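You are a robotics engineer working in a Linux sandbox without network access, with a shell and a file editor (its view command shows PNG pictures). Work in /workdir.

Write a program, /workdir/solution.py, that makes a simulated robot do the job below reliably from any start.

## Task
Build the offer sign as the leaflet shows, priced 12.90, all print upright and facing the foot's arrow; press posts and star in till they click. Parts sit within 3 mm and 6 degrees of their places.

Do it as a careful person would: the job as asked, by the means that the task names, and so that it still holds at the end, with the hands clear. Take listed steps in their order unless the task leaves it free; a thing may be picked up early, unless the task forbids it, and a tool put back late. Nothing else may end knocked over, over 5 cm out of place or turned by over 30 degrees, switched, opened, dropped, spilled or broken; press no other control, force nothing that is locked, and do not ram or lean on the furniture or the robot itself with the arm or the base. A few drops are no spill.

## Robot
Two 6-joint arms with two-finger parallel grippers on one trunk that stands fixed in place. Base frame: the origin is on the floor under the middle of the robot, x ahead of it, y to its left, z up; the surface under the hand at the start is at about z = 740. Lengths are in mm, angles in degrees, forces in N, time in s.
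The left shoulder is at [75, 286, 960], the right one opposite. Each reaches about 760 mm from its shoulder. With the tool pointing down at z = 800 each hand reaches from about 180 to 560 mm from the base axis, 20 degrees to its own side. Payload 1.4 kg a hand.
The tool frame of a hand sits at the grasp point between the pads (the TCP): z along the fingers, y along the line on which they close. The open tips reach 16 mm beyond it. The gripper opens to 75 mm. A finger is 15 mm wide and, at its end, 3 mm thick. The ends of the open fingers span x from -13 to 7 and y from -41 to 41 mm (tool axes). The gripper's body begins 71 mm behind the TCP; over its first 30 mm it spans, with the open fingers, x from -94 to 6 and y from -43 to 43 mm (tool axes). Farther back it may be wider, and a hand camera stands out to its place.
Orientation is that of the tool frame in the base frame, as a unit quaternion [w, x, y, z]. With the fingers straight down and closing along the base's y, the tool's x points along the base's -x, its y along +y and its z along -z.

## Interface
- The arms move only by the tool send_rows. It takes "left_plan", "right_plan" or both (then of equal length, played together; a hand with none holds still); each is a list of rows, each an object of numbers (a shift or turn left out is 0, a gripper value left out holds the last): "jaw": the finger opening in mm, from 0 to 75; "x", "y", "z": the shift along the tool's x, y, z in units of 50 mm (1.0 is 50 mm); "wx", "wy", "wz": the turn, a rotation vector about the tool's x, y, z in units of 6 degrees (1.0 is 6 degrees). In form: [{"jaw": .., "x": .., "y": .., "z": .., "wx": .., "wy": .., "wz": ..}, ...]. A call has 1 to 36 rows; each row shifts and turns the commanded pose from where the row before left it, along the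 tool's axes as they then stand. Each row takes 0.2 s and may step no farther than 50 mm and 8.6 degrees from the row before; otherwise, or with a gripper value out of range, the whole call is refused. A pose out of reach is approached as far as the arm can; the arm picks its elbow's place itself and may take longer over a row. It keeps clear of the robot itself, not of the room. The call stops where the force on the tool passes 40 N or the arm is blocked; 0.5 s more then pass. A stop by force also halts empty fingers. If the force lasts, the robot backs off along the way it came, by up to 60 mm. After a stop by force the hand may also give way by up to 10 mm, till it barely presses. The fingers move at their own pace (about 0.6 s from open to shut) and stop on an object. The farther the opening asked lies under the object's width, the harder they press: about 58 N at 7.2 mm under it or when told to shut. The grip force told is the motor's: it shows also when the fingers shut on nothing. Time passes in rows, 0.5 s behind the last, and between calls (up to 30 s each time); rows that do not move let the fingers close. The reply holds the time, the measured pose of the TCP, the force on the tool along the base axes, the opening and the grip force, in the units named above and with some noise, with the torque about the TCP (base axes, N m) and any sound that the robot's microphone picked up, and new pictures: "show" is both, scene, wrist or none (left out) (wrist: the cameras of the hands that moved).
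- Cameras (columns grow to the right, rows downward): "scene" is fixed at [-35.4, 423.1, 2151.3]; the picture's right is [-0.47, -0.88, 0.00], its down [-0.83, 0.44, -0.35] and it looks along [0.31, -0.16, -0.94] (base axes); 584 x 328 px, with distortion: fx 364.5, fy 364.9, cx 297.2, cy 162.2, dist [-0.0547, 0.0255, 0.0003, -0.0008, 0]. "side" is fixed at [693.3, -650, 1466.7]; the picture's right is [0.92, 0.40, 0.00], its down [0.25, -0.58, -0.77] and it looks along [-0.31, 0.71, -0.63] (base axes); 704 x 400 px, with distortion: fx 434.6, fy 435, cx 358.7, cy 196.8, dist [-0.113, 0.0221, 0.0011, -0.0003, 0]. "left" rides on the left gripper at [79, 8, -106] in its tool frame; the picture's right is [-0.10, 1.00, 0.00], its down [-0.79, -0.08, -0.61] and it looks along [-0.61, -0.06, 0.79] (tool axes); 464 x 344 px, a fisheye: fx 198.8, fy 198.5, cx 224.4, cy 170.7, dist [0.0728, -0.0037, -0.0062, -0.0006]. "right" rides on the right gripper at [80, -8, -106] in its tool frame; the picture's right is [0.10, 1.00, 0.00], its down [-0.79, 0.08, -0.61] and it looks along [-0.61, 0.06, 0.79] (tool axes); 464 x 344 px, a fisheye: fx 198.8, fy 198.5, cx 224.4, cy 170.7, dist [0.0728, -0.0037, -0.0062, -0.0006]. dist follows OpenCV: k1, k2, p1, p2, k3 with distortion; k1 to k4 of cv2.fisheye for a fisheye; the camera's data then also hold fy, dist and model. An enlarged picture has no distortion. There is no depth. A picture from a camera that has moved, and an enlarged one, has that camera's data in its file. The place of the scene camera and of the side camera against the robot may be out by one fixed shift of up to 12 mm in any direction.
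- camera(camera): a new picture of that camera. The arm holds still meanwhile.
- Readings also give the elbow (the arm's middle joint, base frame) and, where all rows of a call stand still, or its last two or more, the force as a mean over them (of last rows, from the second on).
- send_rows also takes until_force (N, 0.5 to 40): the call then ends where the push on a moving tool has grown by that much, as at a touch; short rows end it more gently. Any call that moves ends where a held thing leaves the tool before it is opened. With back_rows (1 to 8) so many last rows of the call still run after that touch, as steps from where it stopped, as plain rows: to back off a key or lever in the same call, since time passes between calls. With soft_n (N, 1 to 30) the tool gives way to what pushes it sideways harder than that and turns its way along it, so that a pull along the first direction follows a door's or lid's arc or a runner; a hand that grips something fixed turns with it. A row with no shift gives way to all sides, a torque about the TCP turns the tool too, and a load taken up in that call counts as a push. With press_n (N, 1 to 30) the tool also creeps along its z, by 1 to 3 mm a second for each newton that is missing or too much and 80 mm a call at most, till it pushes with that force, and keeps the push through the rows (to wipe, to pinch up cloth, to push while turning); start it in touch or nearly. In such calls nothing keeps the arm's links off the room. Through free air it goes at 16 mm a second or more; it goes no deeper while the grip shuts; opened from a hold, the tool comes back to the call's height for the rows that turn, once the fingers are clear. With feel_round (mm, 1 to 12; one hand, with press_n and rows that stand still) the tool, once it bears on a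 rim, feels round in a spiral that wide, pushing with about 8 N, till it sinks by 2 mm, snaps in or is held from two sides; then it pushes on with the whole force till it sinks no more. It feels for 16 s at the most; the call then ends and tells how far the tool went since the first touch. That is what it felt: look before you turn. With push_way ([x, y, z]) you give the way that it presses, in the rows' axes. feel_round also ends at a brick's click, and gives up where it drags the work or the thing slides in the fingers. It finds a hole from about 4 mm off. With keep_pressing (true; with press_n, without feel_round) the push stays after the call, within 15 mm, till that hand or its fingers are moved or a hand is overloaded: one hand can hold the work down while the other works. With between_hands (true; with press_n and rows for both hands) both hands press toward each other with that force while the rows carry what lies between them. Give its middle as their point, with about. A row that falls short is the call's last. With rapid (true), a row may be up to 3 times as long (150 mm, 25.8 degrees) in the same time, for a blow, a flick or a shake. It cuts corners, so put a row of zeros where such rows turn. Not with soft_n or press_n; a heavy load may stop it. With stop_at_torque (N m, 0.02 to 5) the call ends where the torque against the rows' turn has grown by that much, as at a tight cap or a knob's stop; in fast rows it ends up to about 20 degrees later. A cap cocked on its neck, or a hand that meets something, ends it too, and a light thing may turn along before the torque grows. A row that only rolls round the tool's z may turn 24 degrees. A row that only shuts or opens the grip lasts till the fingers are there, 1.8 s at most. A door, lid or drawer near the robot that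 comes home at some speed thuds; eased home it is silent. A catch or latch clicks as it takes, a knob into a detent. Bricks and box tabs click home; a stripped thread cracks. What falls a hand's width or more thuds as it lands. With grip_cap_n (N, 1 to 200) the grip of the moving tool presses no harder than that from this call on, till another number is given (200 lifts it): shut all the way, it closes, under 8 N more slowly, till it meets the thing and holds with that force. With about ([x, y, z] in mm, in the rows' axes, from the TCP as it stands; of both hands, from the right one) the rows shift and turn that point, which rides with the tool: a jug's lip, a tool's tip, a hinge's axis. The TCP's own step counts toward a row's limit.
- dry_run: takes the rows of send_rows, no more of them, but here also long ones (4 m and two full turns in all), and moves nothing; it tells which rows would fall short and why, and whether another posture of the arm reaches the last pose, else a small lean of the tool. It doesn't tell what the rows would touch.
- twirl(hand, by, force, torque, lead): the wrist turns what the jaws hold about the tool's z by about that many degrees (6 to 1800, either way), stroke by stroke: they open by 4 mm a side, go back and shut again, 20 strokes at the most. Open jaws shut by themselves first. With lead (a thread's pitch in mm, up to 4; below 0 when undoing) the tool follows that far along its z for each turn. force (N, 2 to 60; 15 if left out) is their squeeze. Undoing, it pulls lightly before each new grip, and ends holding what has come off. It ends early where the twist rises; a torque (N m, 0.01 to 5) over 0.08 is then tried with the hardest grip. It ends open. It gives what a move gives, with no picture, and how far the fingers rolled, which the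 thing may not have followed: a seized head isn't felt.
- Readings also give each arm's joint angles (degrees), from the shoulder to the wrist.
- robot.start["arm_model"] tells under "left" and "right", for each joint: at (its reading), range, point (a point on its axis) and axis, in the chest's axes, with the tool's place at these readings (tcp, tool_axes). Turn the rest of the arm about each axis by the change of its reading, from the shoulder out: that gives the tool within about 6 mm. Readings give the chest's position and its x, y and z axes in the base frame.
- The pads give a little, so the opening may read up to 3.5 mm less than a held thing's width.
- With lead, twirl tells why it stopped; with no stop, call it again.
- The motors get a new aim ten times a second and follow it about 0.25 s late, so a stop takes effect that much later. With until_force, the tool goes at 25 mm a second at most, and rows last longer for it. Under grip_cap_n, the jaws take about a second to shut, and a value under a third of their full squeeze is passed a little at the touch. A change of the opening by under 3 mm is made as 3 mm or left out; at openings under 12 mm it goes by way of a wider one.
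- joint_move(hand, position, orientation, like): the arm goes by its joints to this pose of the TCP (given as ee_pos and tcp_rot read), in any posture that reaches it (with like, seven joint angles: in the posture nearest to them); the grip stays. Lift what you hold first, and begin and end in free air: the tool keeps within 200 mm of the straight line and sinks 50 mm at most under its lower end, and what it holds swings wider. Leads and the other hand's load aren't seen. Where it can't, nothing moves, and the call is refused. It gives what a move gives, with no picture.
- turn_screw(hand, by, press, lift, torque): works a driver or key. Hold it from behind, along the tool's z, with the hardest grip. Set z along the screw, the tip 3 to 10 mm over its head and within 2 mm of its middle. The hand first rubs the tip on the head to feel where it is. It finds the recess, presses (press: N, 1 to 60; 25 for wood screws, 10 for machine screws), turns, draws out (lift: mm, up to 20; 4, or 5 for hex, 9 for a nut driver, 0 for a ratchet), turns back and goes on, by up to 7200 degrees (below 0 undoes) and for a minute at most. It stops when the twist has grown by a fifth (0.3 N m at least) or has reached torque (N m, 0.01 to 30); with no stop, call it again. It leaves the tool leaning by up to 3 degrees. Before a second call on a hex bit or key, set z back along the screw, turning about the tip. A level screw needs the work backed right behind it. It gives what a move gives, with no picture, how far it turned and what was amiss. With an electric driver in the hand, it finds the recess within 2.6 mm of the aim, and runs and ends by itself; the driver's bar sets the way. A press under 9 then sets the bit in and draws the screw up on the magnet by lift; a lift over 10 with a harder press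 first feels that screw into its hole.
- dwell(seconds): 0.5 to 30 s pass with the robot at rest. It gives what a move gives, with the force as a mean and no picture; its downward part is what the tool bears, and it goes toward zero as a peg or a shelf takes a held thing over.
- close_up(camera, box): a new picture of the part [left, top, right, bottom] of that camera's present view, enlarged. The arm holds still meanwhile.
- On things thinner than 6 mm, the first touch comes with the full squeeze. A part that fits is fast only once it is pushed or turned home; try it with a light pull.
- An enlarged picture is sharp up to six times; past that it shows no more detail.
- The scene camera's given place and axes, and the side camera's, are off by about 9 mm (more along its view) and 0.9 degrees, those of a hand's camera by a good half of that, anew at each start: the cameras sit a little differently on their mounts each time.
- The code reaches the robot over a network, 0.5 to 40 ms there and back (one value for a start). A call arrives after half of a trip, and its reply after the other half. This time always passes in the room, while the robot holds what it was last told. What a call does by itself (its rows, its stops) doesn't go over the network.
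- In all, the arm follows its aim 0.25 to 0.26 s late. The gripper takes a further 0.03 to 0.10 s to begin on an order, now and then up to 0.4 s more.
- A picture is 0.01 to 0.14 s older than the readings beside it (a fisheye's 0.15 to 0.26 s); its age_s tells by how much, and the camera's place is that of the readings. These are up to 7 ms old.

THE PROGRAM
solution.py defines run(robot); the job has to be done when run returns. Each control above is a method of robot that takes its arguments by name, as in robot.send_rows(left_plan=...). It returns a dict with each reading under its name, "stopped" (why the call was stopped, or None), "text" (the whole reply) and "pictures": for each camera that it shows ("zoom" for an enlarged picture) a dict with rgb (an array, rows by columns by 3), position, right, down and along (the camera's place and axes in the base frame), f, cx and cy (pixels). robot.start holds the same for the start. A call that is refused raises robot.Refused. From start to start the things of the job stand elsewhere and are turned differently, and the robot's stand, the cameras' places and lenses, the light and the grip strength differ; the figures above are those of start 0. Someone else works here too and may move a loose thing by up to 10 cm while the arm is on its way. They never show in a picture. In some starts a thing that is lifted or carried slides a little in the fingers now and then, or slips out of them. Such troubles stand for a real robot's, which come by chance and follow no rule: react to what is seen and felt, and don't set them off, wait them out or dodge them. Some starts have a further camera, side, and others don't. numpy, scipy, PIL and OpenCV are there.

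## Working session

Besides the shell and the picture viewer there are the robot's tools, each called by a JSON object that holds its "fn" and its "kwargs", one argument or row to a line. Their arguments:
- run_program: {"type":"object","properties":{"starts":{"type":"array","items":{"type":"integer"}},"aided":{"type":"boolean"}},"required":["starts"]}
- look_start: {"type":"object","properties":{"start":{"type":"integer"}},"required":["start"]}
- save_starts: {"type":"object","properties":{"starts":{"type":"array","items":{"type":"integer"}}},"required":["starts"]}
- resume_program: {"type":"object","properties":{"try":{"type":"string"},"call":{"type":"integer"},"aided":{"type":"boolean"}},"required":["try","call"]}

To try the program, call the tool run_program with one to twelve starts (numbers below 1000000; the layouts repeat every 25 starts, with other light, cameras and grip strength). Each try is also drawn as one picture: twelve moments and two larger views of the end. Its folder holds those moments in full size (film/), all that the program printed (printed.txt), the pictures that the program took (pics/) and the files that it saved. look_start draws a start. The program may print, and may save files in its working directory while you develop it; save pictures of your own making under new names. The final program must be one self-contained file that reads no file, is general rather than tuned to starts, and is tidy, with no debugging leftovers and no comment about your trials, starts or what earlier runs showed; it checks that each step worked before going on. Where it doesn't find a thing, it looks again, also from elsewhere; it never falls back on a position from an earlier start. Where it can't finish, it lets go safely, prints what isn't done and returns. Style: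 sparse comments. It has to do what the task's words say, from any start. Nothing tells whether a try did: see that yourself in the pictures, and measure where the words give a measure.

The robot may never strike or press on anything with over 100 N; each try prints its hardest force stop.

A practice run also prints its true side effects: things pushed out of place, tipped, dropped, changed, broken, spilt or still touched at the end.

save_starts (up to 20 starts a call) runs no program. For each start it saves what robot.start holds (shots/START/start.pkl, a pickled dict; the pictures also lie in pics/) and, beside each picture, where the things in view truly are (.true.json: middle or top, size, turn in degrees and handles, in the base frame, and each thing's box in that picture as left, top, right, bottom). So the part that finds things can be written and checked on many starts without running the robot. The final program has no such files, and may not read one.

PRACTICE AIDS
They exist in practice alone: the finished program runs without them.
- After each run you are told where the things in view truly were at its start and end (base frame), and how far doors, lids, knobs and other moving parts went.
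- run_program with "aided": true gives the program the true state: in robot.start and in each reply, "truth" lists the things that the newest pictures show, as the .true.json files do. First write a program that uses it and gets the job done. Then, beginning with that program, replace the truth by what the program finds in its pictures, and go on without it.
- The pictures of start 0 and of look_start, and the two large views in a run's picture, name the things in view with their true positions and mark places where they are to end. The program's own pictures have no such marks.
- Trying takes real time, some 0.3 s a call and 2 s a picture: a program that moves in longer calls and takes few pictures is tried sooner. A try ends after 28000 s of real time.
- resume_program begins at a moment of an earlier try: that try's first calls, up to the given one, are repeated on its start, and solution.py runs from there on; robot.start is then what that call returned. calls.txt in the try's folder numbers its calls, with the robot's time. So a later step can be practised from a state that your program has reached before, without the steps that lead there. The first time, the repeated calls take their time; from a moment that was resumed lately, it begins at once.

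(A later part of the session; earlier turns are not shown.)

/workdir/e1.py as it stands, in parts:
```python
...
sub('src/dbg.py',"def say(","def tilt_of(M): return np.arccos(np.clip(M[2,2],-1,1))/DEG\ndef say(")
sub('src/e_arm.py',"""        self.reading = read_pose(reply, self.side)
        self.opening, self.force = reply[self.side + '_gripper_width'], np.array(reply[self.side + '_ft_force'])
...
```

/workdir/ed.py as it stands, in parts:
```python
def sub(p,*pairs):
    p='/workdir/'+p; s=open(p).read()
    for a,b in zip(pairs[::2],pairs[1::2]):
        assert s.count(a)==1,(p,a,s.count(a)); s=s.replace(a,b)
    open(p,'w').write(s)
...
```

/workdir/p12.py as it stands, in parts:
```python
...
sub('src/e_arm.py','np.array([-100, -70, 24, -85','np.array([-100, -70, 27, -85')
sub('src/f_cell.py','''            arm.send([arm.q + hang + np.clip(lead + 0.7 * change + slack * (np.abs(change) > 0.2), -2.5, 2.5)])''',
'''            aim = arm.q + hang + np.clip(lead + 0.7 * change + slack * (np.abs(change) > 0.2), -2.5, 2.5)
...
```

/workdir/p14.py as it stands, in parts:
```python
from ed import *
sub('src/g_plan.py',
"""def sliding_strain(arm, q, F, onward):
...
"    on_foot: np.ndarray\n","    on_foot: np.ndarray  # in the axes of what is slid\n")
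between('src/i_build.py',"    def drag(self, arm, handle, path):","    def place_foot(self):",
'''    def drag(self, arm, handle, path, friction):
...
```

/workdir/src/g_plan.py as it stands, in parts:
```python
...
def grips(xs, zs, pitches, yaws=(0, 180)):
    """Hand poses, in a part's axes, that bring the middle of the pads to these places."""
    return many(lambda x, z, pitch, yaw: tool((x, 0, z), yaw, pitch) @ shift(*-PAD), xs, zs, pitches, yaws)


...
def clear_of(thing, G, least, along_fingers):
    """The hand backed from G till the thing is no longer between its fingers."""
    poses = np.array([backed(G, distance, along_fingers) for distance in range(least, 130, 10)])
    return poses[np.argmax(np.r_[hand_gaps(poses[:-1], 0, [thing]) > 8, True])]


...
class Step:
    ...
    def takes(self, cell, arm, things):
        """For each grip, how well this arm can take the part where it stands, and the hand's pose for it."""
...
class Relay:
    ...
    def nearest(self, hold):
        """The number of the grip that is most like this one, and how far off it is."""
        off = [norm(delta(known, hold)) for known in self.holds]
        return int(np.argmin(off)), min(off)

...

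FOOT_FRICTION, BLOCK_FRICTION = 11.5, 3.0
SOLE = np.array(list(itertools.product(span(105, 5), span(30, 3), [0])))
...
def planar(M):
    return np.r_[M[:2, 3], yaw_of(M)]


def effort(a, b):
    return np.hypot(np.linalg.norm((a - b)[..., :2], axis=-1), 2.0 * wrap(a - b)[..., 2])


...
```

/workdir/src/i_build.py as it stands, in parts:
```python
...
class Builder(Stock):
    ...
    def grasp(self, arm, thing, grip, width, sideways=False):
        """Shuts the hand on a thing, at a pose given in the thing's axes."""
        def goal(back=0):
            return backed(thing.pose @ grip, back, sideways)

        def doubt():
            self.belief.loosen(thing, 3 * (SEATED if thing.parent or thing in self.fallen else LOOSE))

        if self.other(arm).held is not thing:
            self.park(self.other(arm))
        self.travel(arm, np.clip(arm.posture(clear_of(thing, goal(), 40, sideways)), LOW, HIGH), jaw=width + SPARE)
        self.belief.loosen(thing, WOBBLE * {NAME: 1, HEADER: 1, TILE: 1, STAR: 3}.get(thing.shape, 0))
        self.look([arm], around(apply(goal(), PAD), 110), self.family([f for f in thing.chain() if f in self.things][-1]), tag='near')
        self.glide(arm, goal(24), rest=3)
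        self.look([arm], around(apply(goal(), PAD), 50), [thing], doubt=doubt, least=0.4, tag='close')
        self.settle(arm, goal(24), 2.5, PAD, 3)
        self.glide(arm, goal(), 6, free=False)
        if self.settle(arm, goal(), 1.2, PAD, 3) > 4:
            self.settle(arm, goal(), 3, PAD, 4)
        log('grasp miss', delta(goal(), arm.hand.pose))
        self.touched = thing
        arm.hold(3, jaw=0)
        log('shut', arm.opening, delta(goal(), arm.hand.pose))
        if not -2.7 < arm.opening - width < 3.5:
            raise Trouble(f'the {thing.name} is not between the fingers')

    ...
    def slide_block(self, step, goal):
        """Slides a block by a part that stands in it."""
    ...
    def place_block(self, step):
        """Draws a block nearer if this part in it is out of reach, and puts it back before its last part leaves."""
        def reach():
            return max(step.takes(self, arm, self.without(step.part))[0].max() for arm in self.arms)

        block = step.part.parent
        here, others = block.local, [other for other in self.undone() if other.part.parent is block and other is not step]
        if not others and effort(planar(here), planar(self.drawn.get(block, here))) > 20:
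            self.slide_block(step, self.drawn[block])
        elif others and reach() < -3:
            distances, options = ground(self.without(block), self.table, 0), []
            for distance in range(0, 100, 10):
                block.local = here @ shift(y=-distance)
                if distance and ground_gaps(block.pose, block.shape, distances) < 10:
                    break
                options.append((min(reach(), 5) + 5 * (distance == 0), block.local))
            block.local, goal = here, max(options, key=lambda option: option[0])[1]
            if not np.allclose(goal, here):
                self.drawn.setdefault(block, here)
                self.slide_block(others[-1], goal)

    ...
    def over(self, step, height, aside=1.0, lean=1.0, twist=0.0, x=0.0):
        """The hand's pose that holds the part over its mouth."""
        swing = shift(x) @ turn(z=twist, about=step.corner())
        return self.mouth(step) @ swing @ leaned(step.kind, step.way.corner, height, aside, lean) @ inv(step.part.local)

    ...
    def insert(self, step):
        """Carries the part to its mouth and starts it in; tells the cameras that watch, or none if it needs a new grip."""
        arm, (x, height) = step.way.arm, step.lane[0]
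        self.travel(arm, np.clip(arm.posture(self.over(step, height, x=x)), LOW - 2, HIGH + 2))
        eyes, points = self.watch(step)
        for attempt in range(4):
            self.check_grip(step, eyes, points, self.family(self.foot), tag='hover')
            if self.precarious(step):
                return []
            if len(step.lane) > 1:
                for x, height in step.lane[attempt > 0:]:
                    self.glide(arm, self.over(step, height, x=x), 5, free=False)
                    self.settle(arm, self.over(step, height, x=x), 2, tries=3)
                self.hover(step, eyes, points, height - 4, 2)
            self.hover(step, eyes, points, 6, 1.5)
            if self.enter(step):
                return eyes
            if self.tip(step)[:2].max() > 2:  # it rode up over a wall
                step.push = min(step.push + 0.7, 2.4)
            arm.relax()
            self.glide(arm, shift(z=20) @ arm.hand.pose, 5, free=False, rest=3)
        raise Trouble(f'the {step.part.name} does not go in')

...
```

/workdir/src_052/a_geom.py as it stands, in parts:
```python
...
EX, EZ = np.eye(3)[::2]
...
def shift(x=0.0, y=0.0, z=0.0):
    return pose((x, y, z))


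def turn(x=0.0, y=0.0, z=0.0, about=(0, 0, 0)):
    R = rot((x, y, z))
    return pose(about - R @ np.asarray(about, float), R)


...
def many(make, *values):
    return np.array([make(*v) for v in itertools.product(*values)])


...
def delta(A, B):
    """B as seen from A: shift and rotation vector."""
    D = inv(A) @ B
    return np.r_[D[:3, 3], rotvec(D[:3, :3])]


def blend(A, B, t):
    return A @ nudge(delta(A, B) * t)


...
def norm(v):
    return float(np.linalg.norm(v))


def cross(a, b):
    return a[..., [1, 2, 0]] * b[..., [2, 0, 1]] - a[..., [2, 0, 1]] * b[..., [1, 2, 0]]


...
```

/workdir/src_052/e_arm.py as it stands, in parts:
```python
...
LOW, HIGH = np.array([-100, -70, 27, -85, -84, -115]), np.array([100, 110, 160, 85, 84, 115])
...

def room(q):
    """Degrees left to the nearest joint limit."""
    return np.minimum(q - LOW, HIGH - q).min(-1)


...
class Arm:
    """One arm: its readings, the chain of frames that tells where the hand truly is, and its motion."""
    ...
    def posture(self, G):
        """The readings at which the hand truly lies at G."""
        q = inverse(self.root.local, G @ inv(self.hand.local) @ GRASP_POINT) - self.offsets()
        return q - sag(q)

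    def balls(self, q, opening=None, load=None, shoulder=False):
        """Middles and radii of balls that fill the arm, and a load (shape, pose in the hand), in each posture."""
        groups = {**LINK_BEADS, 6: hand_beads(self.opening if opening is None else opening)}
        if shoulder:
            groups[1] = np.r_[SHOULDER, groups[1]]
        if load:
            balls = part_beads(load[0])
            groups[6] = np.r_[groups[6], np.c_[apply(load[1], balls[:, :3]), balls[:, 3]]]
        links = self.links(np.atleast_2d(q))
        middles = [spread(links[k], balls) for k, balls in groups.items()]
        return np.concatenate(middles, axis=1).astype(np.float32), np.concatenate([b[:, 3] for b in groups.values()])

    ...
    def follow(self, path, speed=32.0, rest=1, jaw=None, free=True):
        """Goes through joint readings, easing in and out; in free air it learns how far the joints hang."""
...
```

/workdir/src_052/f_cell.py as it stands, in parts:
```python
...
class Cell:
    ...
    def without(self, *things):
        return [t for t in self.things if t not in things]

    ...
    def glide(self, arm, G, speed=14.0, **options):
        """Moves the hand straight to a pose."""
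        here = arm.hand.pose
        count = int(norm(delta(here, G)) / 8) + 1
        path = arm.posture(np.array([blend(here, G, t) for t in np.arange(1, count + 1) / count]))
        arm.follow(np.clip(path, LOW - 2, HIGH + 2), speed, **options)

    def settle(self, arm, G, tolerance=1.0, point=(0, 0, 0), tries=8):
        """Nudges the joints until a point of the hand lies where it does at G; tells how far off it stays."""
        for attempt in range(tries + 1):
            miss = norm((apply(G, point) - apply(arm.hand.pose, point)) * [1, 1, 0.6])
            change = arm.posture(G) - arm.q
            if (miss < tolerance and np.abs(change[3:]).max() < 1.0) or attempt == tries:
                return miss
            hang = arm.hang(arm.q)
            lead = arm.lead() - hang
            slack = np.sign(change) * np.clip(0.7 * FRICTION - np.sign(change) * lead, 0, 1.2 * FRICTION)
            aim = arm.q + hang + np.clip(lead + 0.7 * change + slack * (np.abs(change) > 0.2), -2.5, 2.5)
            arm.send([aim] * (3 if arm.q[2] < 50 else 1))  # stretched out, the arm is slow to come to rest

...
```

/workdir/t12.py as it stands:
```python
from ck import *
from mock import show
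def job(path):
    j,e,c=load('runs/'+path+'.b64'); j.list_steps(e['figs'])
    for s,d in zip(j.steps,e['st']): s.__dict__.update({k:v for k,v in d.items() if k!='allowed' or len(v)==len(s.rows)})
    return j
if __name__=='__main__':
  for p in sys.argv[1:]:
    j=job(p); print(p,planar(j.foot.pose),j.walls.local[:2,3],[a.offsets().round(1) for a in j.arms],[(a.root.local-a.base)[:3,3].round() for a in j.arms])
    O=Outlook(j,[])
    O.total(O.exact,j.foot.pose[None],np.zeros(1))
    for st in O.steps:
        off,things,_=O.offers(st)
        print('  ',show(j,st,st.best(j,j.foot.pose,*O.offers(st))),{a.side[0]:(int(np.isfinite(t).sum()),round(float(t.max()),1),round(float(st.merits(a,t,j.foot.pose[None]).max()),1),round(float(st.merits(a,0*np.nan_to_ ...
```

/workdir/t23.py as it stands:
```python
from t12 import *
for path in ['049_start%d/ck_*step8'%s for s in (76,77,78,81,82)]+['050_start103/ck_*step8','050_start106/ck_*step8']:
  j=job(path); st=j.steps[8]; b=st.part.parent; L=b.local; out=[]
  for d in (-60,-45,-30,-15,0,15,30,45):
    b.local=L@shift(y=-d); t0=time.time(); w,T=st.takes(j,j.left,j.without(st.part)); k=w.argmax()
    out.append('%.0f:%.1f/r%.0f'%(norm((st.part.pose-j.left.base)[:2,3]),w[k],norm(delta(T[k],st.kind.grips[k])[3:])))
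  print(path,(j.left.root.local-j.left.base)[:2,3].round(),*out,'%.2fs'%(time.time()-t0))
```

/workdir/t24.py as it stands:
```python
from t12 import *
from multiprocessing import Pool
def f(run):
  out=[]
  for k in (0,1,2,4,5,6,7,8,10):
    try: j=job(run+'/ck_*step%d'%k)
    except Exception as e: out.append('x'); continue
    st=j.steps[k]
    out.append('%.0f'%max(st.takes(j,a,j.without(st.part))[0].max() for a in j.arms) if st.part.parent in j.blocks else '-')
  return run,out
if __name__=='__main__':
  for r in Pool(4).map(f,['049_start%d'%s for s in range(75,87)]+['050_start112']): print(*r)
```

View /workdir/runs/056_start91/film.png

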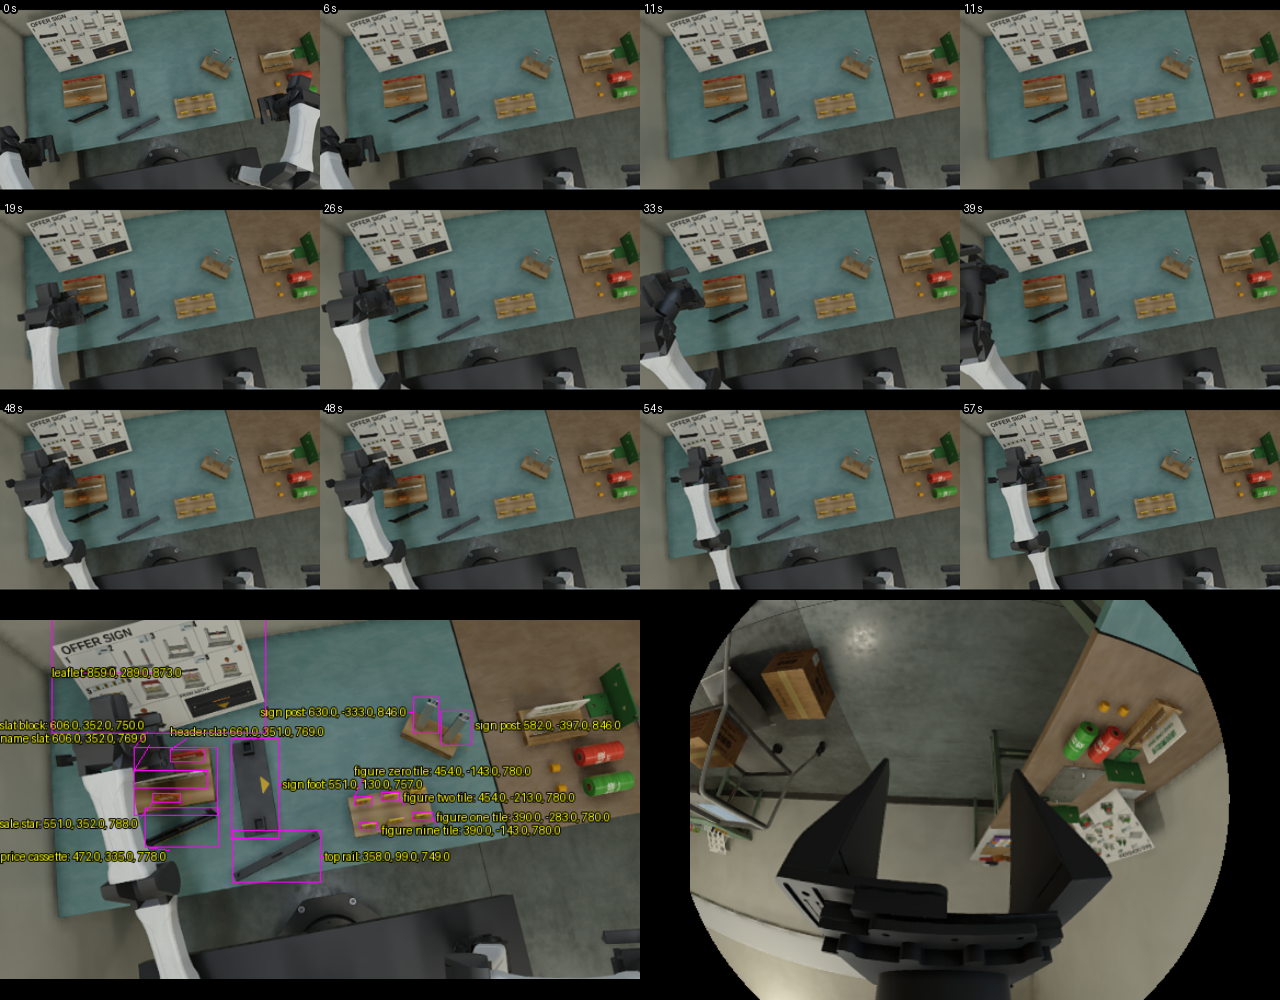

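```bash
cd /workdir && cp -r src src_054 && python3 - <<'EOF'
from ed import *
sub('src/e_arm.py',
'''def room(q):
    """Degrees left to the nearest joint limit."""
    return np.minimum(q - LOW, HIGH - q).min(-1)
''',
'''def stretch_room(q):
    """Degrees left before the arm is stretched out; the straighter the elbow, the less far the wrist bends."""
    return np.minimum(q[..., 2] - LOW[2], np.minimum(65 + 0.4 * q[..., 2], HIGH[3]) - q[..., 3])


def room(q):
    """Degrees left to the nearest joint limit."""
    return np.minimum(np.minimum(q - LOW, HIGH - q).min(-1), stretch_room(q))
''',
'''    def balls(self, q, opening=None''',
'''    def nearest(self, G):
        """The posture for a pose; where that is too far out, the hand leans outward about its tips."""
        q = self.posture(G)
        if stretch_room(q) < -1.5:
            axis = cross((G - self.base)[:3, 3], EZ)
            q = self.posture(many(lambda lean: turn(*lean * axis / norm(axis), about=G[:3, 3]) @ G, np.arange(0, 20, 0.25)))
            q = q[np.argmax(np.minimum(stretch_room(q), -1.5))]
        return np.clip(q, LOW - 2, HIGH + 2)

    def balls(self, q, opening=None''')
sub('src/f_cell.py',
'''        path = arm.posture(np.array([blend(here, G, t) for t in np.arange(1, count + 1) / count]))
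        arm.follow(np.clip(path, LOW - 2, HIGH + 2), speed, **options)
''','''        arm.follow([arm.nearest(blend(here, G, t)) for t in np.arange(1, count + 1) / count], speed, **options)
''',
"            change = arm.posture(G) - arm.q\n","            change = arm.nearest(G) - arm.q\n")
sub('src/i_build.py',
"np.clip(arm.posture(clear_of(thing, goal(), 40, sideways)), LOW, HIGH)","arm.nearest(clear_of(thing, goal(), 40, sideways))",
"np.clip(arm.posture(self.over(step, height, x=x)), LOW - 2, HIGH + 2)","arm.nearest(self.over(step, height, x=x))")
sub('src/g_plan.py',"11.5, 3.0","11.5, 1.0")
EOF
cat src/dbg.py ex/e8.py | head -130; cat ck.py
```

```text
# ---- development only
import pickle, time, io, base64, zlib, traceback
np.set_printoptions(precision=1,suppress=True,linewidth=200)
def overlay(view,targets,scene,scale=1.5,gap=5):
    e=Edges(view,targets,scene,[],gap)
    im=cv2.resize(view.rgb[:,:,::-1],None,fx=scale,fy=scale,interpolation=cv2.INTER_CUBIC)
    for u in e.uv: cv2.circle(im,tuple(np.rint(((u+.5)*scale-.5)*8).astype(int).tolist()),6,(255,0,255),-1,cv2.LINE_AA,3)
    return im
DBG=dict(n=0,calls=0,t=0,reply=None,truth=None,log=open('log.txt','w'))
def log(*a):
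    print(f"[{DBG['calls']} {DBG['t']:.0f}s]",*a,file=DBG['log'],flush=True)
def tilt_of(M): return np.arccos(np.clip(M[2,2],-1,1))/DEG
def say(*a): log(*a); print(f"[{DBG['calls']} {DBG['t']:.0f}s]",*a)
def trace(F,tag=''):
    n=DBG['n']+1
    for v,t in F.jobs:
        DBG['n']+=1; cv2.imwrite(f"o_{DBG['n']:03d}_{tag}_{v.camera.name}.jpg",overlay(v,t,F.scene),[1,88])
    seen=[t for t in dict.fromkeys(F.targets) if F.targets.count(t)>=10]
    log(f'  fit#{n}',tag,'d%.1f'%norm(F.state),' '.join('%s %.0f/%.0f'%(t.name[:4]+t.name[4:].partition(' ')[2][:1],100*F.support(t),100*F.weakest(t)) for t in seen))
_call=Cell.call
def call(self,name,**a):
    r=_call(self,name,**a); DBG['calls']+=1; DBG['t']=r.get('time_s',DBG['t']); DBG['reply']=r
    if r.get('truth'): DBG['truth']=r['truth']
    extra=[l[:250] for l in r['text'].splitlines() if l.strip() and 'allow a turn' not in l and not l.startswith(('time_s','left_','right_','chest','picture','zoom','head pan','stops so far','stopped in'))] if name!='close_up' else []
    if r['stopped'] or extra: log('   !',name,r['stopped'],extra)
    return r
Cell.call=call
def truths():
    T={}
    for t in DBG['truth'] or []: T.setdefault(t['name'],[]).append(t)
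    return T
def _globals():
    return {k:v for k,v in globals().items() if isinstance(v,(type,Shape,Kind,Frame,Print)) and (not isinstance(v,type) or v.__module__==Frame.__module__)}
def checkpoint(job,tag,extra=None):
    ids={id(v):k for k,v in _globals().items()}; ids[id(job.robot)]='robot'; ids[id(FINGERS[0])]='F0'; ids[id(FINGERS[1])]='F1'; ids.update({id(s):'L%d'%k for k,s in enumerate(LIMBS)})
    class P(pickle.Pickler):
        def persistent_id(s,o):
            if isinstance(o,np.ndarray) and o.dtype==np.uint8 and o.ndim==3: return 'rgb %d %d'%o.shape[:2]
            return ids.get(id(o))
    b=io.BytesIO(); steps=job.steps; job.steps=[]
    P(b).dump((job,dict(extra or {},t=DBG['t'],st=[{k:getattr(s,k) for k in ('part','way','entered','pressed','misses','done','allowed')} for s in steps]),DBG['calls']))
    job.steps=steps
    open(f"ck_{DBG['calls']:04d}_{tag}.b64",'w').write(base64.b64encode(zlib.compress(b.getvalue())).decode())
def restore(robot,text):
    G=_globals(); G.update(robot=robot,F0=FINGERS[0],F1=FINGERS[1],L0=LIMBS[0],L1=LIMBS[1],L2=LIMBS[2])
    class U(pickle.Unpickler):
        def persistent_load(s,k): return np.zeros([int(v) for v in k.split()[1:]]+[3],np.uint8) if k.startswith('rgb ') else G[k]
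    job,extra,DBG['calls']=U(io.BytesIO(zlib.decompress(base64.b64decode(text)))).load()
    return job,extra

def snap(j,tag):
    eyes,points=DBG['eyes']; e=eyes[-1]
    v=j.picture(e,points); DBG['n']+=1; cv2.imwrite(f"o_{DBG['n']:03d}_{tag}_{e.side}.jpg",overlay(v,j.things,j.things+j.hands()),[1,88])

def rectify(j,eyes,part):
    v=j.picture(eyes[-1],outline(part)); P=np.concatenate(part.shape.corners); lo,hi=P.min(0)-6,P.max(0)+6; k=7 if hi[0]<60 else 5
    sg=np.sign(apply(inv(part.pose),v.camera.pose[:3,3])[1])
    x,z=np.meshgrid(np.arange(lo[0],hi[0],1/k),np.arange(hi[2],lo[2],-1/k)); y=sg*(2.5 if hi[0]<60 else 9)
    im=sample(v.rgb,v.project(apply(part.pose,np.dstack([x,0*x+y,z])))[0])[:,:,::-1].copy()
    for e in part.shape.edges:
        if abs(e[:,1]-y).max()<.1: cv2.line(im,*[(int((p[0]-lo[0])*k),int((hi[2]-p[2])*k)) for p in e],(255,0,255),1)
    cv2.imwrite('rect_%s.png'%part.name.split()[-1],im)

_glide=Cell.glide
def glide(self,arm,G,*a,**k):
    _glide(self,arm,G,*a,**k); d=apply(arm.hand.pose,PAD)-apply(G,PAD)
    if norm(d)>7: log('   glide miss',arm.side,d,'want',arm.posture(G),'q',arm.q,'lead',arm.lead(),'bias',arm.bias)
Cell.glide=glide
_seated=Job.seated
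def seated(self,step,eyes):
    r=_seated(self,step,eyes)
    if DBG.get('rect') and step.part.name in DBG['rect']: rectify(self,eyes,step.part)
    return r
Job.seated=seated

def keep(j,hull,tag):
    DBG['k']=DBG.get('k',0)+1; ims=[]
    for v,m in hull.sights[-(3 if tag=='near' else 11):]:
        im=cv2.resize(v.rgb,(232,232))[:,:,::-1].astype(float); im[...,2]+=120*np.maximum(cv2.resize(m[...,0],(232,232)),0); im[...,0]+=90*(cv2.resize(m[...,0],(232,232))==0); ims.append(im.clip(0,255).astype(np.uint8))
    ims+=[0*ims[0]]*(-len(ims)%6); cv2.imwrite(f"h_{DBG['k']:02d}_{tag}.jpg",np.vstack([np.hstack(ims[k:k+6]) for k in range(0,len(ims),6)]))
    checkpoint(j,'hull%02d'%DBG['k'],dict(figs=j.figures,shape=hull.shape,views=[(cv2.imencode('.jpg',v.rgb,[1,95])[1].tobytes(),v.f,v.centre,v.camera.pose) for v,m in hull.sights],truth=DBG['truth']))

FEET={0:(600,-85),1:(463,50),2:(467,113),3:(529,158),4:(549,43),5:(340,16),6:(546,-121),7:(535,142),8:(487,-2),9:(540,65),10:(545,202),11:(421,118),12:(723,-119)}
DROPS={}
RDROPS,RSTEPS=[],11
_insert,_do,_list,_build=Job.insert,Job.do,Job.list_steps,Job.build
def insert(self,step):
    k=self.steps.index(step)
    if k in DBG.get('drops',[]):
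        DBG['drops'].remove(k); arm,(x,height)=step.way.arm,step.lane[0]
        arm.resync(); path=self.route(arm,np.clip(arm.posture(self.over(step,height,x=x)),LOW-2,HIGH+2),margin=10)
        Q=np.vstack([arm.q,path]); Q=np.concatenate([np.linspace(a,b,2+int(np.abs(b-a).max())) for a,b in zip(Q,Q[1:])])
        rng=np.random.default_rng(int(DBG['t'])); n=int(len(Q)*rng.uniform(0.2,0.9))
        arm.follow(Q[1:n+2],rest=2); say('DROP',step.part.name,arm.hand.pose[:3,3])
        arm.hold(3,jaw=arm.opening+8); arm.hold(4); arm.hold(3,jaw=0)
        raise Trouble('dropped on purpose')
    return _insert(self,step)
def do(self,step):
    k=self.steps.index(step)
    if DBG.get('last')!=k: DBG['last']=k; checkpoint(self,'step%d'%k,dict(figs=self.figures))
    return _do(self,step)
def list_steps(self,figures):
    self.figures=figures; _list(self,figures)
    s=min(FEET,key=lambda s:norm(self.foot.pose[:2,3]-FEET[s])); DBG['drops']=list(DROPS.get(s,[])) if 'CKS' not in globals() else []
def build(self):
    try: _build(self)
    except Trouble: raise
    except Exception: say(traceback.format_exc()[-500:]); raise
Job.insert,Job.do,Job.list_steps,Job.build=insert,do,list_steps,build
_run=run
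def run(robot):
    if 'CKS' not in globals(): return _run(robot)
    j,e=resumed(robot); DBG['drops']=list(RDROPS); DBG['t']=e['t']; j.figures=e['figs']
    try:
        for _ in range(RSTEPS):
            if j.undone(): j.persist(j.do,j.undone()[0])
        say('DONE')
    except (Trouble,robot.Refused) as e: say('GAVE UP',e)
    except Exception: say(traceback.format_exc()[-400:])
    j.withdraw()
from dev import *
import io,base64,zlib,types
def load(path):
    G={k:v for k,v in globals().items()}; G.update(robot=None,F0=FINGERS[0],F1=FINGERS[1],L0=LIMBS[0],L1=LIMBS[1],L2=LIMBS[2])
    class U(pickle.Unpickler):
        def persistent_load(s,k): return np.zeros([int(v) for v in k.split()[1:]]+[3],np.uint8) if k.startswith('rgb ') else G[k]
    return U(io.BytesIO(zlib.decompress(base64.b64decode(open(glob.glob(path)[-1]).read())))).load()
```

```bash
cd /workdir && cat dev.py | head -20; python3 t23.py; python3 t24.py; cat > t25.py <<'EOF'
from t12 import *
for run in ('054_start41','054_start66','054_start91','054_start38'):
  for k in (2,8,10):
    j=job(run+'/ck_*step%d'%k); st=j.steps[k]; b=st.part.parent; L=b.local; out=[]
    if k!=2: 
        L=j.drawn.get(b,L)
    for d in (0,15,30,45,60,75,90):
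      b.local=L@shift(y=-d); w,T=st.takes(j,j.left,j.without(st.part)); i=w.argmax()
      out.append('%.0f:%.1f/r%.0f'%(norm((st.part.pose-j.left.base)[:2,3]),w[i],norm(delta(T[i],st.kind.grips[i])[3:])))
    print(run,st.part.name,(j.left.root.local-j.left.base)[:2,3].round(),*out)
EOF
python3 t25.py
```

```text
import pickle,json,glob,sys,time,os
for f in sorted(glob.glob('/workdir/src/[a-z]_*.py')): exec(compile(open(f).read(),f,'exec'))
from mont import mont
np.set_printoptions(precision=2,suppress=True,linewidth=170)
def campose(p):
    R=np.array([p['right'],p['down'],p['along']],float).T; u,_,v=np.linalg.svd(R); return pose(p['position'],u@v)
def overlay(view,targets,scene,scale=2,gap=5):
    e=Edges(view,targets,scene,[],gap)
    im=cv2.resize(view.rgb[:,:,::-1],None,fx=scale,fy=scale,interpolation=cv2.INTER_CUBIC)
    for u in e.uv: cv2.circle(im,tuple(np.rint(((u+.5)*scale-.5)*8).astype(int).tolist()),6,(255,0,255),-1,cv2.LINE_AA,3)
    return im
def truth(s):
    th={}
    for f in glob.glob(f'/workdir/shots/{s}/pics/*.true.json'):
        for t in json.load(open(f))['things']: th.setdefault(t['name'],{})[tuple(t['centre'])]=t
    return {k:list(v.values()) for k,v in th.items()}
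from scipy.spatial.transform import Rotation as Rot
def rpose(r,h):
    q=r[h+'_tcp_rot']; return pose(r[h+'_ee_pos'],Rot.from_quat([q[1],q[2],q[3],q[0]]).as_matrix())
def true_scene(s):
049_start76/ck_*step8 [0. 2.] 581:-inf/r0 566:-3.5/r13 551:3.3/r9 536:7.2/r6 521:10.1/r3 506:12.0/r0 491:12.0/r0 476:12.0/r0 0.33s
049_start77/ck_*step8 [-3. -3.] 567:7.9/r3 553:11.5/r0 539:12.0/r0 525:12.0/r0 511:12.0/r0 497:12.0/r0 483:12.0/r0 470:12.0/r0 0.22s
049_start78/ck_*step8 [ 5. -2.] 607:-inf/r0 592:-inf/r0 577:-5.4/r13 562:0.0/r9 547:5.3/r6 532:9.5/r3 517:12.0/r0 502:12.0/r0 0.29s
049_start81/ck_*step8 [4. 1.] 610:-inf/r0 595:-inf/r0 580:-6.5/r13 565:-1.8/r9 550:3.5/r6 535:7.8/r3 520:10.1/r3 505:12.0/r0 0.28s
049_start82/ck_*step8 [-6.  2.] 586:7.3/r3 573:11.1/r0 559:12.0/r0 546:12.0/r0 533:12.0/r0 520:12.0/r0 507:12.0/r0 494:12.0/r0 0.24s
050_start103/ck_*step8 [2. 3.] 607:-inf/r0 592:-inf/r0 577:-5.7/r13 562:-0.4/r9 547:5.2/r6 532:9.8/r3 517:12.0/r0 502:12.0/r0 0.27s
050_start106/ck_*step8 [-3. -4.] 602:-inf/r0 587:-inf/r0 572:-10.3/r13 557:-3.7/r13 542:3.1/r9 527:7.2/r6 512:10.1/r3 497:12.0/r0 0.29s
049_start75 ['12', '12', '12', '12', '12', '12', '12', '12', '12']
049_start76 ['11', '12', '12', '12', '12', '12', '12', '10', '12']
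049_start77 ['12', '12', '12', '12', '12', '12', '12', '12', '12']
049_start78 ['12', '12', '12', '12', '12', '12', '12', '5', '12']
049_start79 ['12', '12', '12', '12', '12', '12', '12', '12', '12']
049_start80 ['12', '12', '12', '12', '12', '12', '12', '12', '12']
049_start81 ['12', '12', '12', '12', '12', '12', '12', '3', '12']
049_start82 ['12', '12', '12', '12', '12', '12', '12', '12', '12']
049_start83 ['12', '12', '12', '12', '12', '12', '12', '12', '12']
049_start84 ['12', '12', '12', '12', '12', '12', '12', '12', '12']
049_start85 ['12', '12', '12', '12', '12', '12', '12', '12', '12']
049_start86 ['12', '12', '12', '12', '12', '12', '12', '12', '12']
050_start112 ['12', '12', '12', '12', '12', '12', '12', '12', '12']
054_start41 name slat [9. 1.] 544:9.1/r3 529:12.0/r0 514:12.0/r0 499:12.0/r0 484:12.0/r0 469:12.0/r0 454:12.0/r0
054_start41 header slat [9. 2.] 587:-4.6/r13 572:0.9/r9 557:6.2/r6 542:10.1/r3 527:12.0/r0 512:12.0/r0 497:12.0/r0
054_start41 star [9. 1.] 477:12.0/r0 462:12.0/r0 448:12.0/r0 433:12.0/r0 418:12.0/r0 403:12.0/r0 388:12.0/r0
054_start66 name slat [18. -0.] 551:8.6/r3 536:11.5/r0 521:12.0/r0 506:12.0/r0 492:12.0/r0 477:12.0/r0 462:12.0/r0
054_start66 header slat [18.  1.] 606:-inf/r0 591:-3.5/r13 576:2.5/r9 561:7.2/r6 547:10.1/r3 532:12.0/r0 517:12.0/r0
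054_start66 star [17.  0.] 497:12.0/r0 482:12.0/r0 467:12.0/r0 452:12.0/r0 437:12.0/r0 422:12.0/r0 407:12.0/r0
054_start91 name slat [13.  0.] 547:7.9/r3 532:10.5/r0 517:12.0/r0 502:12.0/r0 487:12.0/r0 472:12.0/r0 457:12.0/r0
054_start91 header slat [12. -0.] 600:-inf/r0 586:-4.8/r13 571:0.7/r9 556:6.4/r6 541:10.1/r3 526:12.0/r0 511:12.0/r0
054_start91 star [12. -1.] 491:12.0/r0 476:12.0/r0 461:12.0/r0 446:12.0/r0 431:12.0/r0 416:12.0/r0 402:12.0/r0
054_start38 name slat [-4. -2.] 478:12.0/r0 463:12.0/r0 449:12.0/r0 434:12.0/r0 419:12.0/r0 405:12.0/r0 390:12.0/r0
054_start38 header slat [-4. -1.] 532:9.6/r3 517:11.8/r0 502:12.0/r0 488:12.0/r0 473:12.0/r0 458:12.0/r0 443:12.0/r0
054_start38 star [-4. -1.] 423:12.0/r0 409:12.0/r0 394:12.0/r0 379:12.0/r0 365:12.0/r0 350:12.0/r0 336:12.0/r0
```

```bash
cd /workdir && python3 - <<'EOF'
from ed import *
sub('src/i_build.py',
'''        if not others and effort(planar(here), planar(self.drawn.get(block, here))) > 20:
            self.slide_block(step, self.drawn[block])
''','''        away = effort(planar(here), planar(self.drawn.get(block, here)))
        if not others and away > 25:
            self.slide_block(step, blend(self.drawn[block], here, 10 / away))
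''')
EOF
python3 mk.py src/dbg.py ex/e8.py
```

```text
(no output)
```

{"fn": "run_program", "kwargs": {
  "starts": [116,141,128,131],
  "aided": true
}}

```text
start 116: the program ran to its end; ended at 1248 s after 713 calls; force stops 0; side effects: none; picture: runs/057_start116/film.png
truly, at the start (base frame, mm): sign foot middle [551.0, 130.0, 757.0], turned 0.0 degrees; name slat middle [606.0, 352.0, 769.0], turned -90.0 degrees; header slat middle [661.0, 351.0, 769.0], turned -90.0 degrees; price cassette middle [472.0, 335.0, 778.0], turned -75.0 degrees; figure nine tile middle [390.0, -143.0, 780.0], turned -90.0 degrees; figure one tile middle [390.0, -283.0, 780.0], turned -90.0 degrees; figure zero tile middle [454.0, -143.0, 780.0], turned -90.0 degrees; figure two tile middle [454.0, -213.0, 780.0], turned -90.0 degrees; top rail middle [358.0, 99.0, 749.0], turned 108.0 degrees; sign post middle [582.0, -397.0, 846.0], turned -127.0 degrees; sign post middle [630.0, -333.0, 846.0], turned -127.0 degrees; sale star middle [551.0, 352.0, 788.0], turned -90.0 degrees; figure seven tile middle [454.0, -283.0, 780.0], turned -90.0 degrees; end cap middle [399.0, -682.0, 751.0], turned -178.0 degrees; figure five tile middle [390.0, -213.0, 780.0], turned -90.0 degrees; end cap middle [459.0, -682.0, 751.0], turned -178.0 degrees
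truly, at the end (base frame, mm): sign foot middle [377.0, 66.0, 757.0], turned -77.0 degrees; name slat middle [377.0, 66.0, 795.0], turned -76.0 degrees; header slat middle [377.0, 66.0, 913.0], turned -77.0 degrees; price cassette middle [376.0, 66.0, 854.0], turned -77.0 degrees; figure nine tile middle [382.0, 43.0, 856.0], turned -77.0 degrees; figure one tile middle [361.0, 131.0, 856.0], turned -76.0 degrees; figure zero tile middle [392.0, 1.0, 856.0], turned -77.0 degrees; figure two tile middle [371.0, 90.0, 856.0], turned -77.0 degrees; top rail middle [376.0, 66.0, 945.0], turned 103.0 degrees; sign post middle [402.0, -37.0, 851.0], turned -77.0 degrees; sign post middle [352.0, 169.0, 851.0], turned -76.0 degrees; sale star middle [376.0, 66.0, 983.0], turned -77.0 degrees
The sign is built.

start 141: the program ran to its end; ended at 1866 s after 961 calls; force stops 1, the hardest at 40 N; side effects: none; picture: runs/057_start141/film.png
truly, at the start (base frame, mm): sign foot middle [551.0, 130.0, 757.0], turned 0.0 degrees; name slat middle [606.0, 352.0, 769.0], turned -90.0 degrees; header slat middle [661.0, 351.0, 769.0], turned -90.0 degrees; price cassette middle [472.0, 335.0, 778.0], turned -75.0 degrees; figure nine tile middle [390.0, -143.0, 780.0], turned -90.0 degrees; figure one tile middle [390.0, -283.0, 780.0], turned -90.0 degrees; figure zero tile middle [454.0, -143.0, 780.0], turned -90.0 degrees; figure two tile middle [454.0, -213.0, 780.0], turned -90.0 degrees; top rail middle [358.0, 99.0, 749.0], turned 108.0 degrees; sign post middle [582.0, -397.0, 846.0], turned -127.0 degrees; sign post middle [630.0, -333.0, 846.0], turned -127.0 degrees; sale star middle [551.0, 352.0, 788.0], turned -90.0 degrees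; figure five tile middle [390.0, -213.0, 780.0], turned -90.0 degrees; tile block middle [422.0, -213.0, 751.0], turned -90.0 degrees; figure seven tile middle [454.0, -283.0, 780.0], turned -90.0 degrees
truly, at the end (base frame, mm): sign foot middle [441.0, 0.0, 757.0], turned 155.0 degrees; name slat middle [441.0, 0.0, 795.0], turned 155.0 degrees; header slat middle [441.0, 0.0, 913.0], turned 155.0 degrees; price cassette middle [441.0, -1.0, 854.0], turned 155.0 degrees; figure nine tile middle [420.0, 8.0, 856.0], turned 155.0 degrees; figure one tile middle [502.0, -29.0, 856.0], turned 155.0 degrees; figure zero tile middle [381.0, 27.0, 856.0], turned 155.0 degrees; figure two tile middle [463.0, -11.0, 856.0], turned 155.0 degrees; top rail middle [441.0, 1.0, 945.0], turned 155.0 degrees; sign post middle [345.0, 44.0, 851.0], turned 156.0 degrees; sign post middle [537.0, -45.0, 851.0], turned 155.0 degrees; sale star middle [441.0, 1.0, 983.0], turned 155.0 degrees
The sign is built.

start 128: the program ran to its end; ended at 1232 s after 644 calls; force stops 0; side effects: none; picture: runs/057_start128/film.png
truly, at the start (base frame, mm): sign foot middle [529.0, 158.0, 757.0], turned -24.0 degrees; name slat middle [547.0, 434.0, 769.0], turned -70.0 degrees; header slat middle [598.0, 452.0, 769.0], turned -70.0 degrees; price cassette middle [378.0, 407.0, 778.0], turned -76.0 degrees; figure nine tile middle [400.0, -184.0, 780.0], turned -79.0 degrees; figure one tile middle [427.0, -322.0, 780.0], turned -79.0 degrees; figure zero tile middle [463.0, -172.0, 780.0], turned -79.0 degrees; figure two tile middle [476.0, -241.0, 780.0], turned -79.0 degrees; top rail middle [637.0, -144.0, 749.0], turned -106.0 degrees; sign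 post middle [737.0, -314.0, 846.0], turned -99.0 degrees; sign post middle [749.0, -235.0, 846.0], turned -99.0 degrees; sale star middle [495.0, 415.0, 788.0], turned -70.0 degrees; figure five tile middle [413.0, -253.0, 780.0], turned -79.0 degrees; tile block middle [445.0, -247.0, 751.0], turned -79.0 degrees; figure seven tile middle [490.0, -309.0, 780.0], turned -79.0 degrees; slat block middle [547.0, 434.0, 750.0], turned -70.0 degrees
truly, at the end (base frame, mm): sign foot middle [389.0, 49.0, 757.0], turned -76.0 degrees; name slat middle [389.0, 49.0, 795.0], turned -76.0 degrees; header slat middle [390.0, 49.0, 913.0], turned -76.0 degrees; price cassette middle [389.0, 49.0, 854.0], turned -76.0 degrees; figure nine tile middle [394.0, 26.0, 856.0], turned -76.0 degrees; figure one tile middle [373.0, 113.0, 856.0], turned -76.0 degrees; figure zero tile middle [405.0, -15.0, 856.0], turned -76.0 degrees; figure two tile middle [383.0, 72.0, 856.0], turned -76.0 degrees; top rail middle [389.0, 49.0, 945.0], turned -76.0 degrees; sign post middle [364.0, 151.0, 850.0], turned -74.0 degrees; sign post middle [415.0, -54.0, 851.0], turned -76.0 degrees; sale star middle [389.0, 49.0, 983.0], turned -76.0 degrees
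The sign is built.

start 131: the program ran to its end; ended at 1221 s after 656 calls; force stops 0; side effects: none; picture: runs/057_start131/film.png
truly, at the start (base frame, mm): sign foot middle [546.0, -121.0, 757.0], turned 163.0 degrees; name slat middle [554.0, 270.0, 769.0], turned -94.0 degrees; header slat middle [609.0, 267.0, 769.0], turned -94.0 degrees; price cassette middle [436.0, 280.0, 778.0], turned -95.0 degrees; figure nine tile middle [425.0, -261.0, 780.0], turned -92.0 degrees; figure one tile middle [419.0, -401.0, 780.0], turned -92.0 degrees; figure zero tile middle [488.0, -264.0, 780.0], turned -92.0 degrees; figure two tile middle [485.0, -334.0, 780.0], turned -92.0 degrees; top rail middle [526.0, 63.0, 749.0], turned 8.0 degrees; sign post middle [643.0, -470.0, 846.0], turned -129.0 degrees; sign post middle [693.0, -408.0, 846.0], turned -129.0 degrees; sale star middle [499.0, 274.0, 788.0], turned -94.0 degrees; figure five tile middle [422.0, -331.0, 780.0], turned -92.0 degrees; figure seven tile middle [482.0, -404.0, 780.0], turned -92.0 degrees; slat block middle [554.0, 270.0, 750.0], turned -94.0 degrees; tile block middle [454.0, -332.0, 751.0], turned -92.0 degrees
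truly, at the end (base frame, mm): sign foot middle [435.0, 0.0, 757.0], turned -75.0 degrees; name slat middle [435.0, 0.0, 795.0], turned -75.0 degrees; header slat middle [435.0, -1.0, 913.0], turned -75.0 degrees; price cassette middle [434.0, 0.0, 854.0], turned -75.0 degrees; figure nine tile middle [441.0, -23.0, 856.0], turned -75.0 degrees; figure one tile middle [417.0, 65.0, 856.0], turned -74.0 degrees; figure zero tile middle [452.0, -64.0, 856.0], turned -75.0 degrees; figure two tile middle [428.0, 24.0, 856.0], turned -75.0 degrees; top rail middle [434.0, 0.0, 945.0], turned -75.0 degrees; sign post middle [407.0, 102.0, 851.0], turned -75.0 degrees; sign post middle [463.0, -103.0, 851.0], turned -75.0 degrees; sale star middle [434.0, 0.0, 983.0], turned -75.0 degrees
The sign is built.
```

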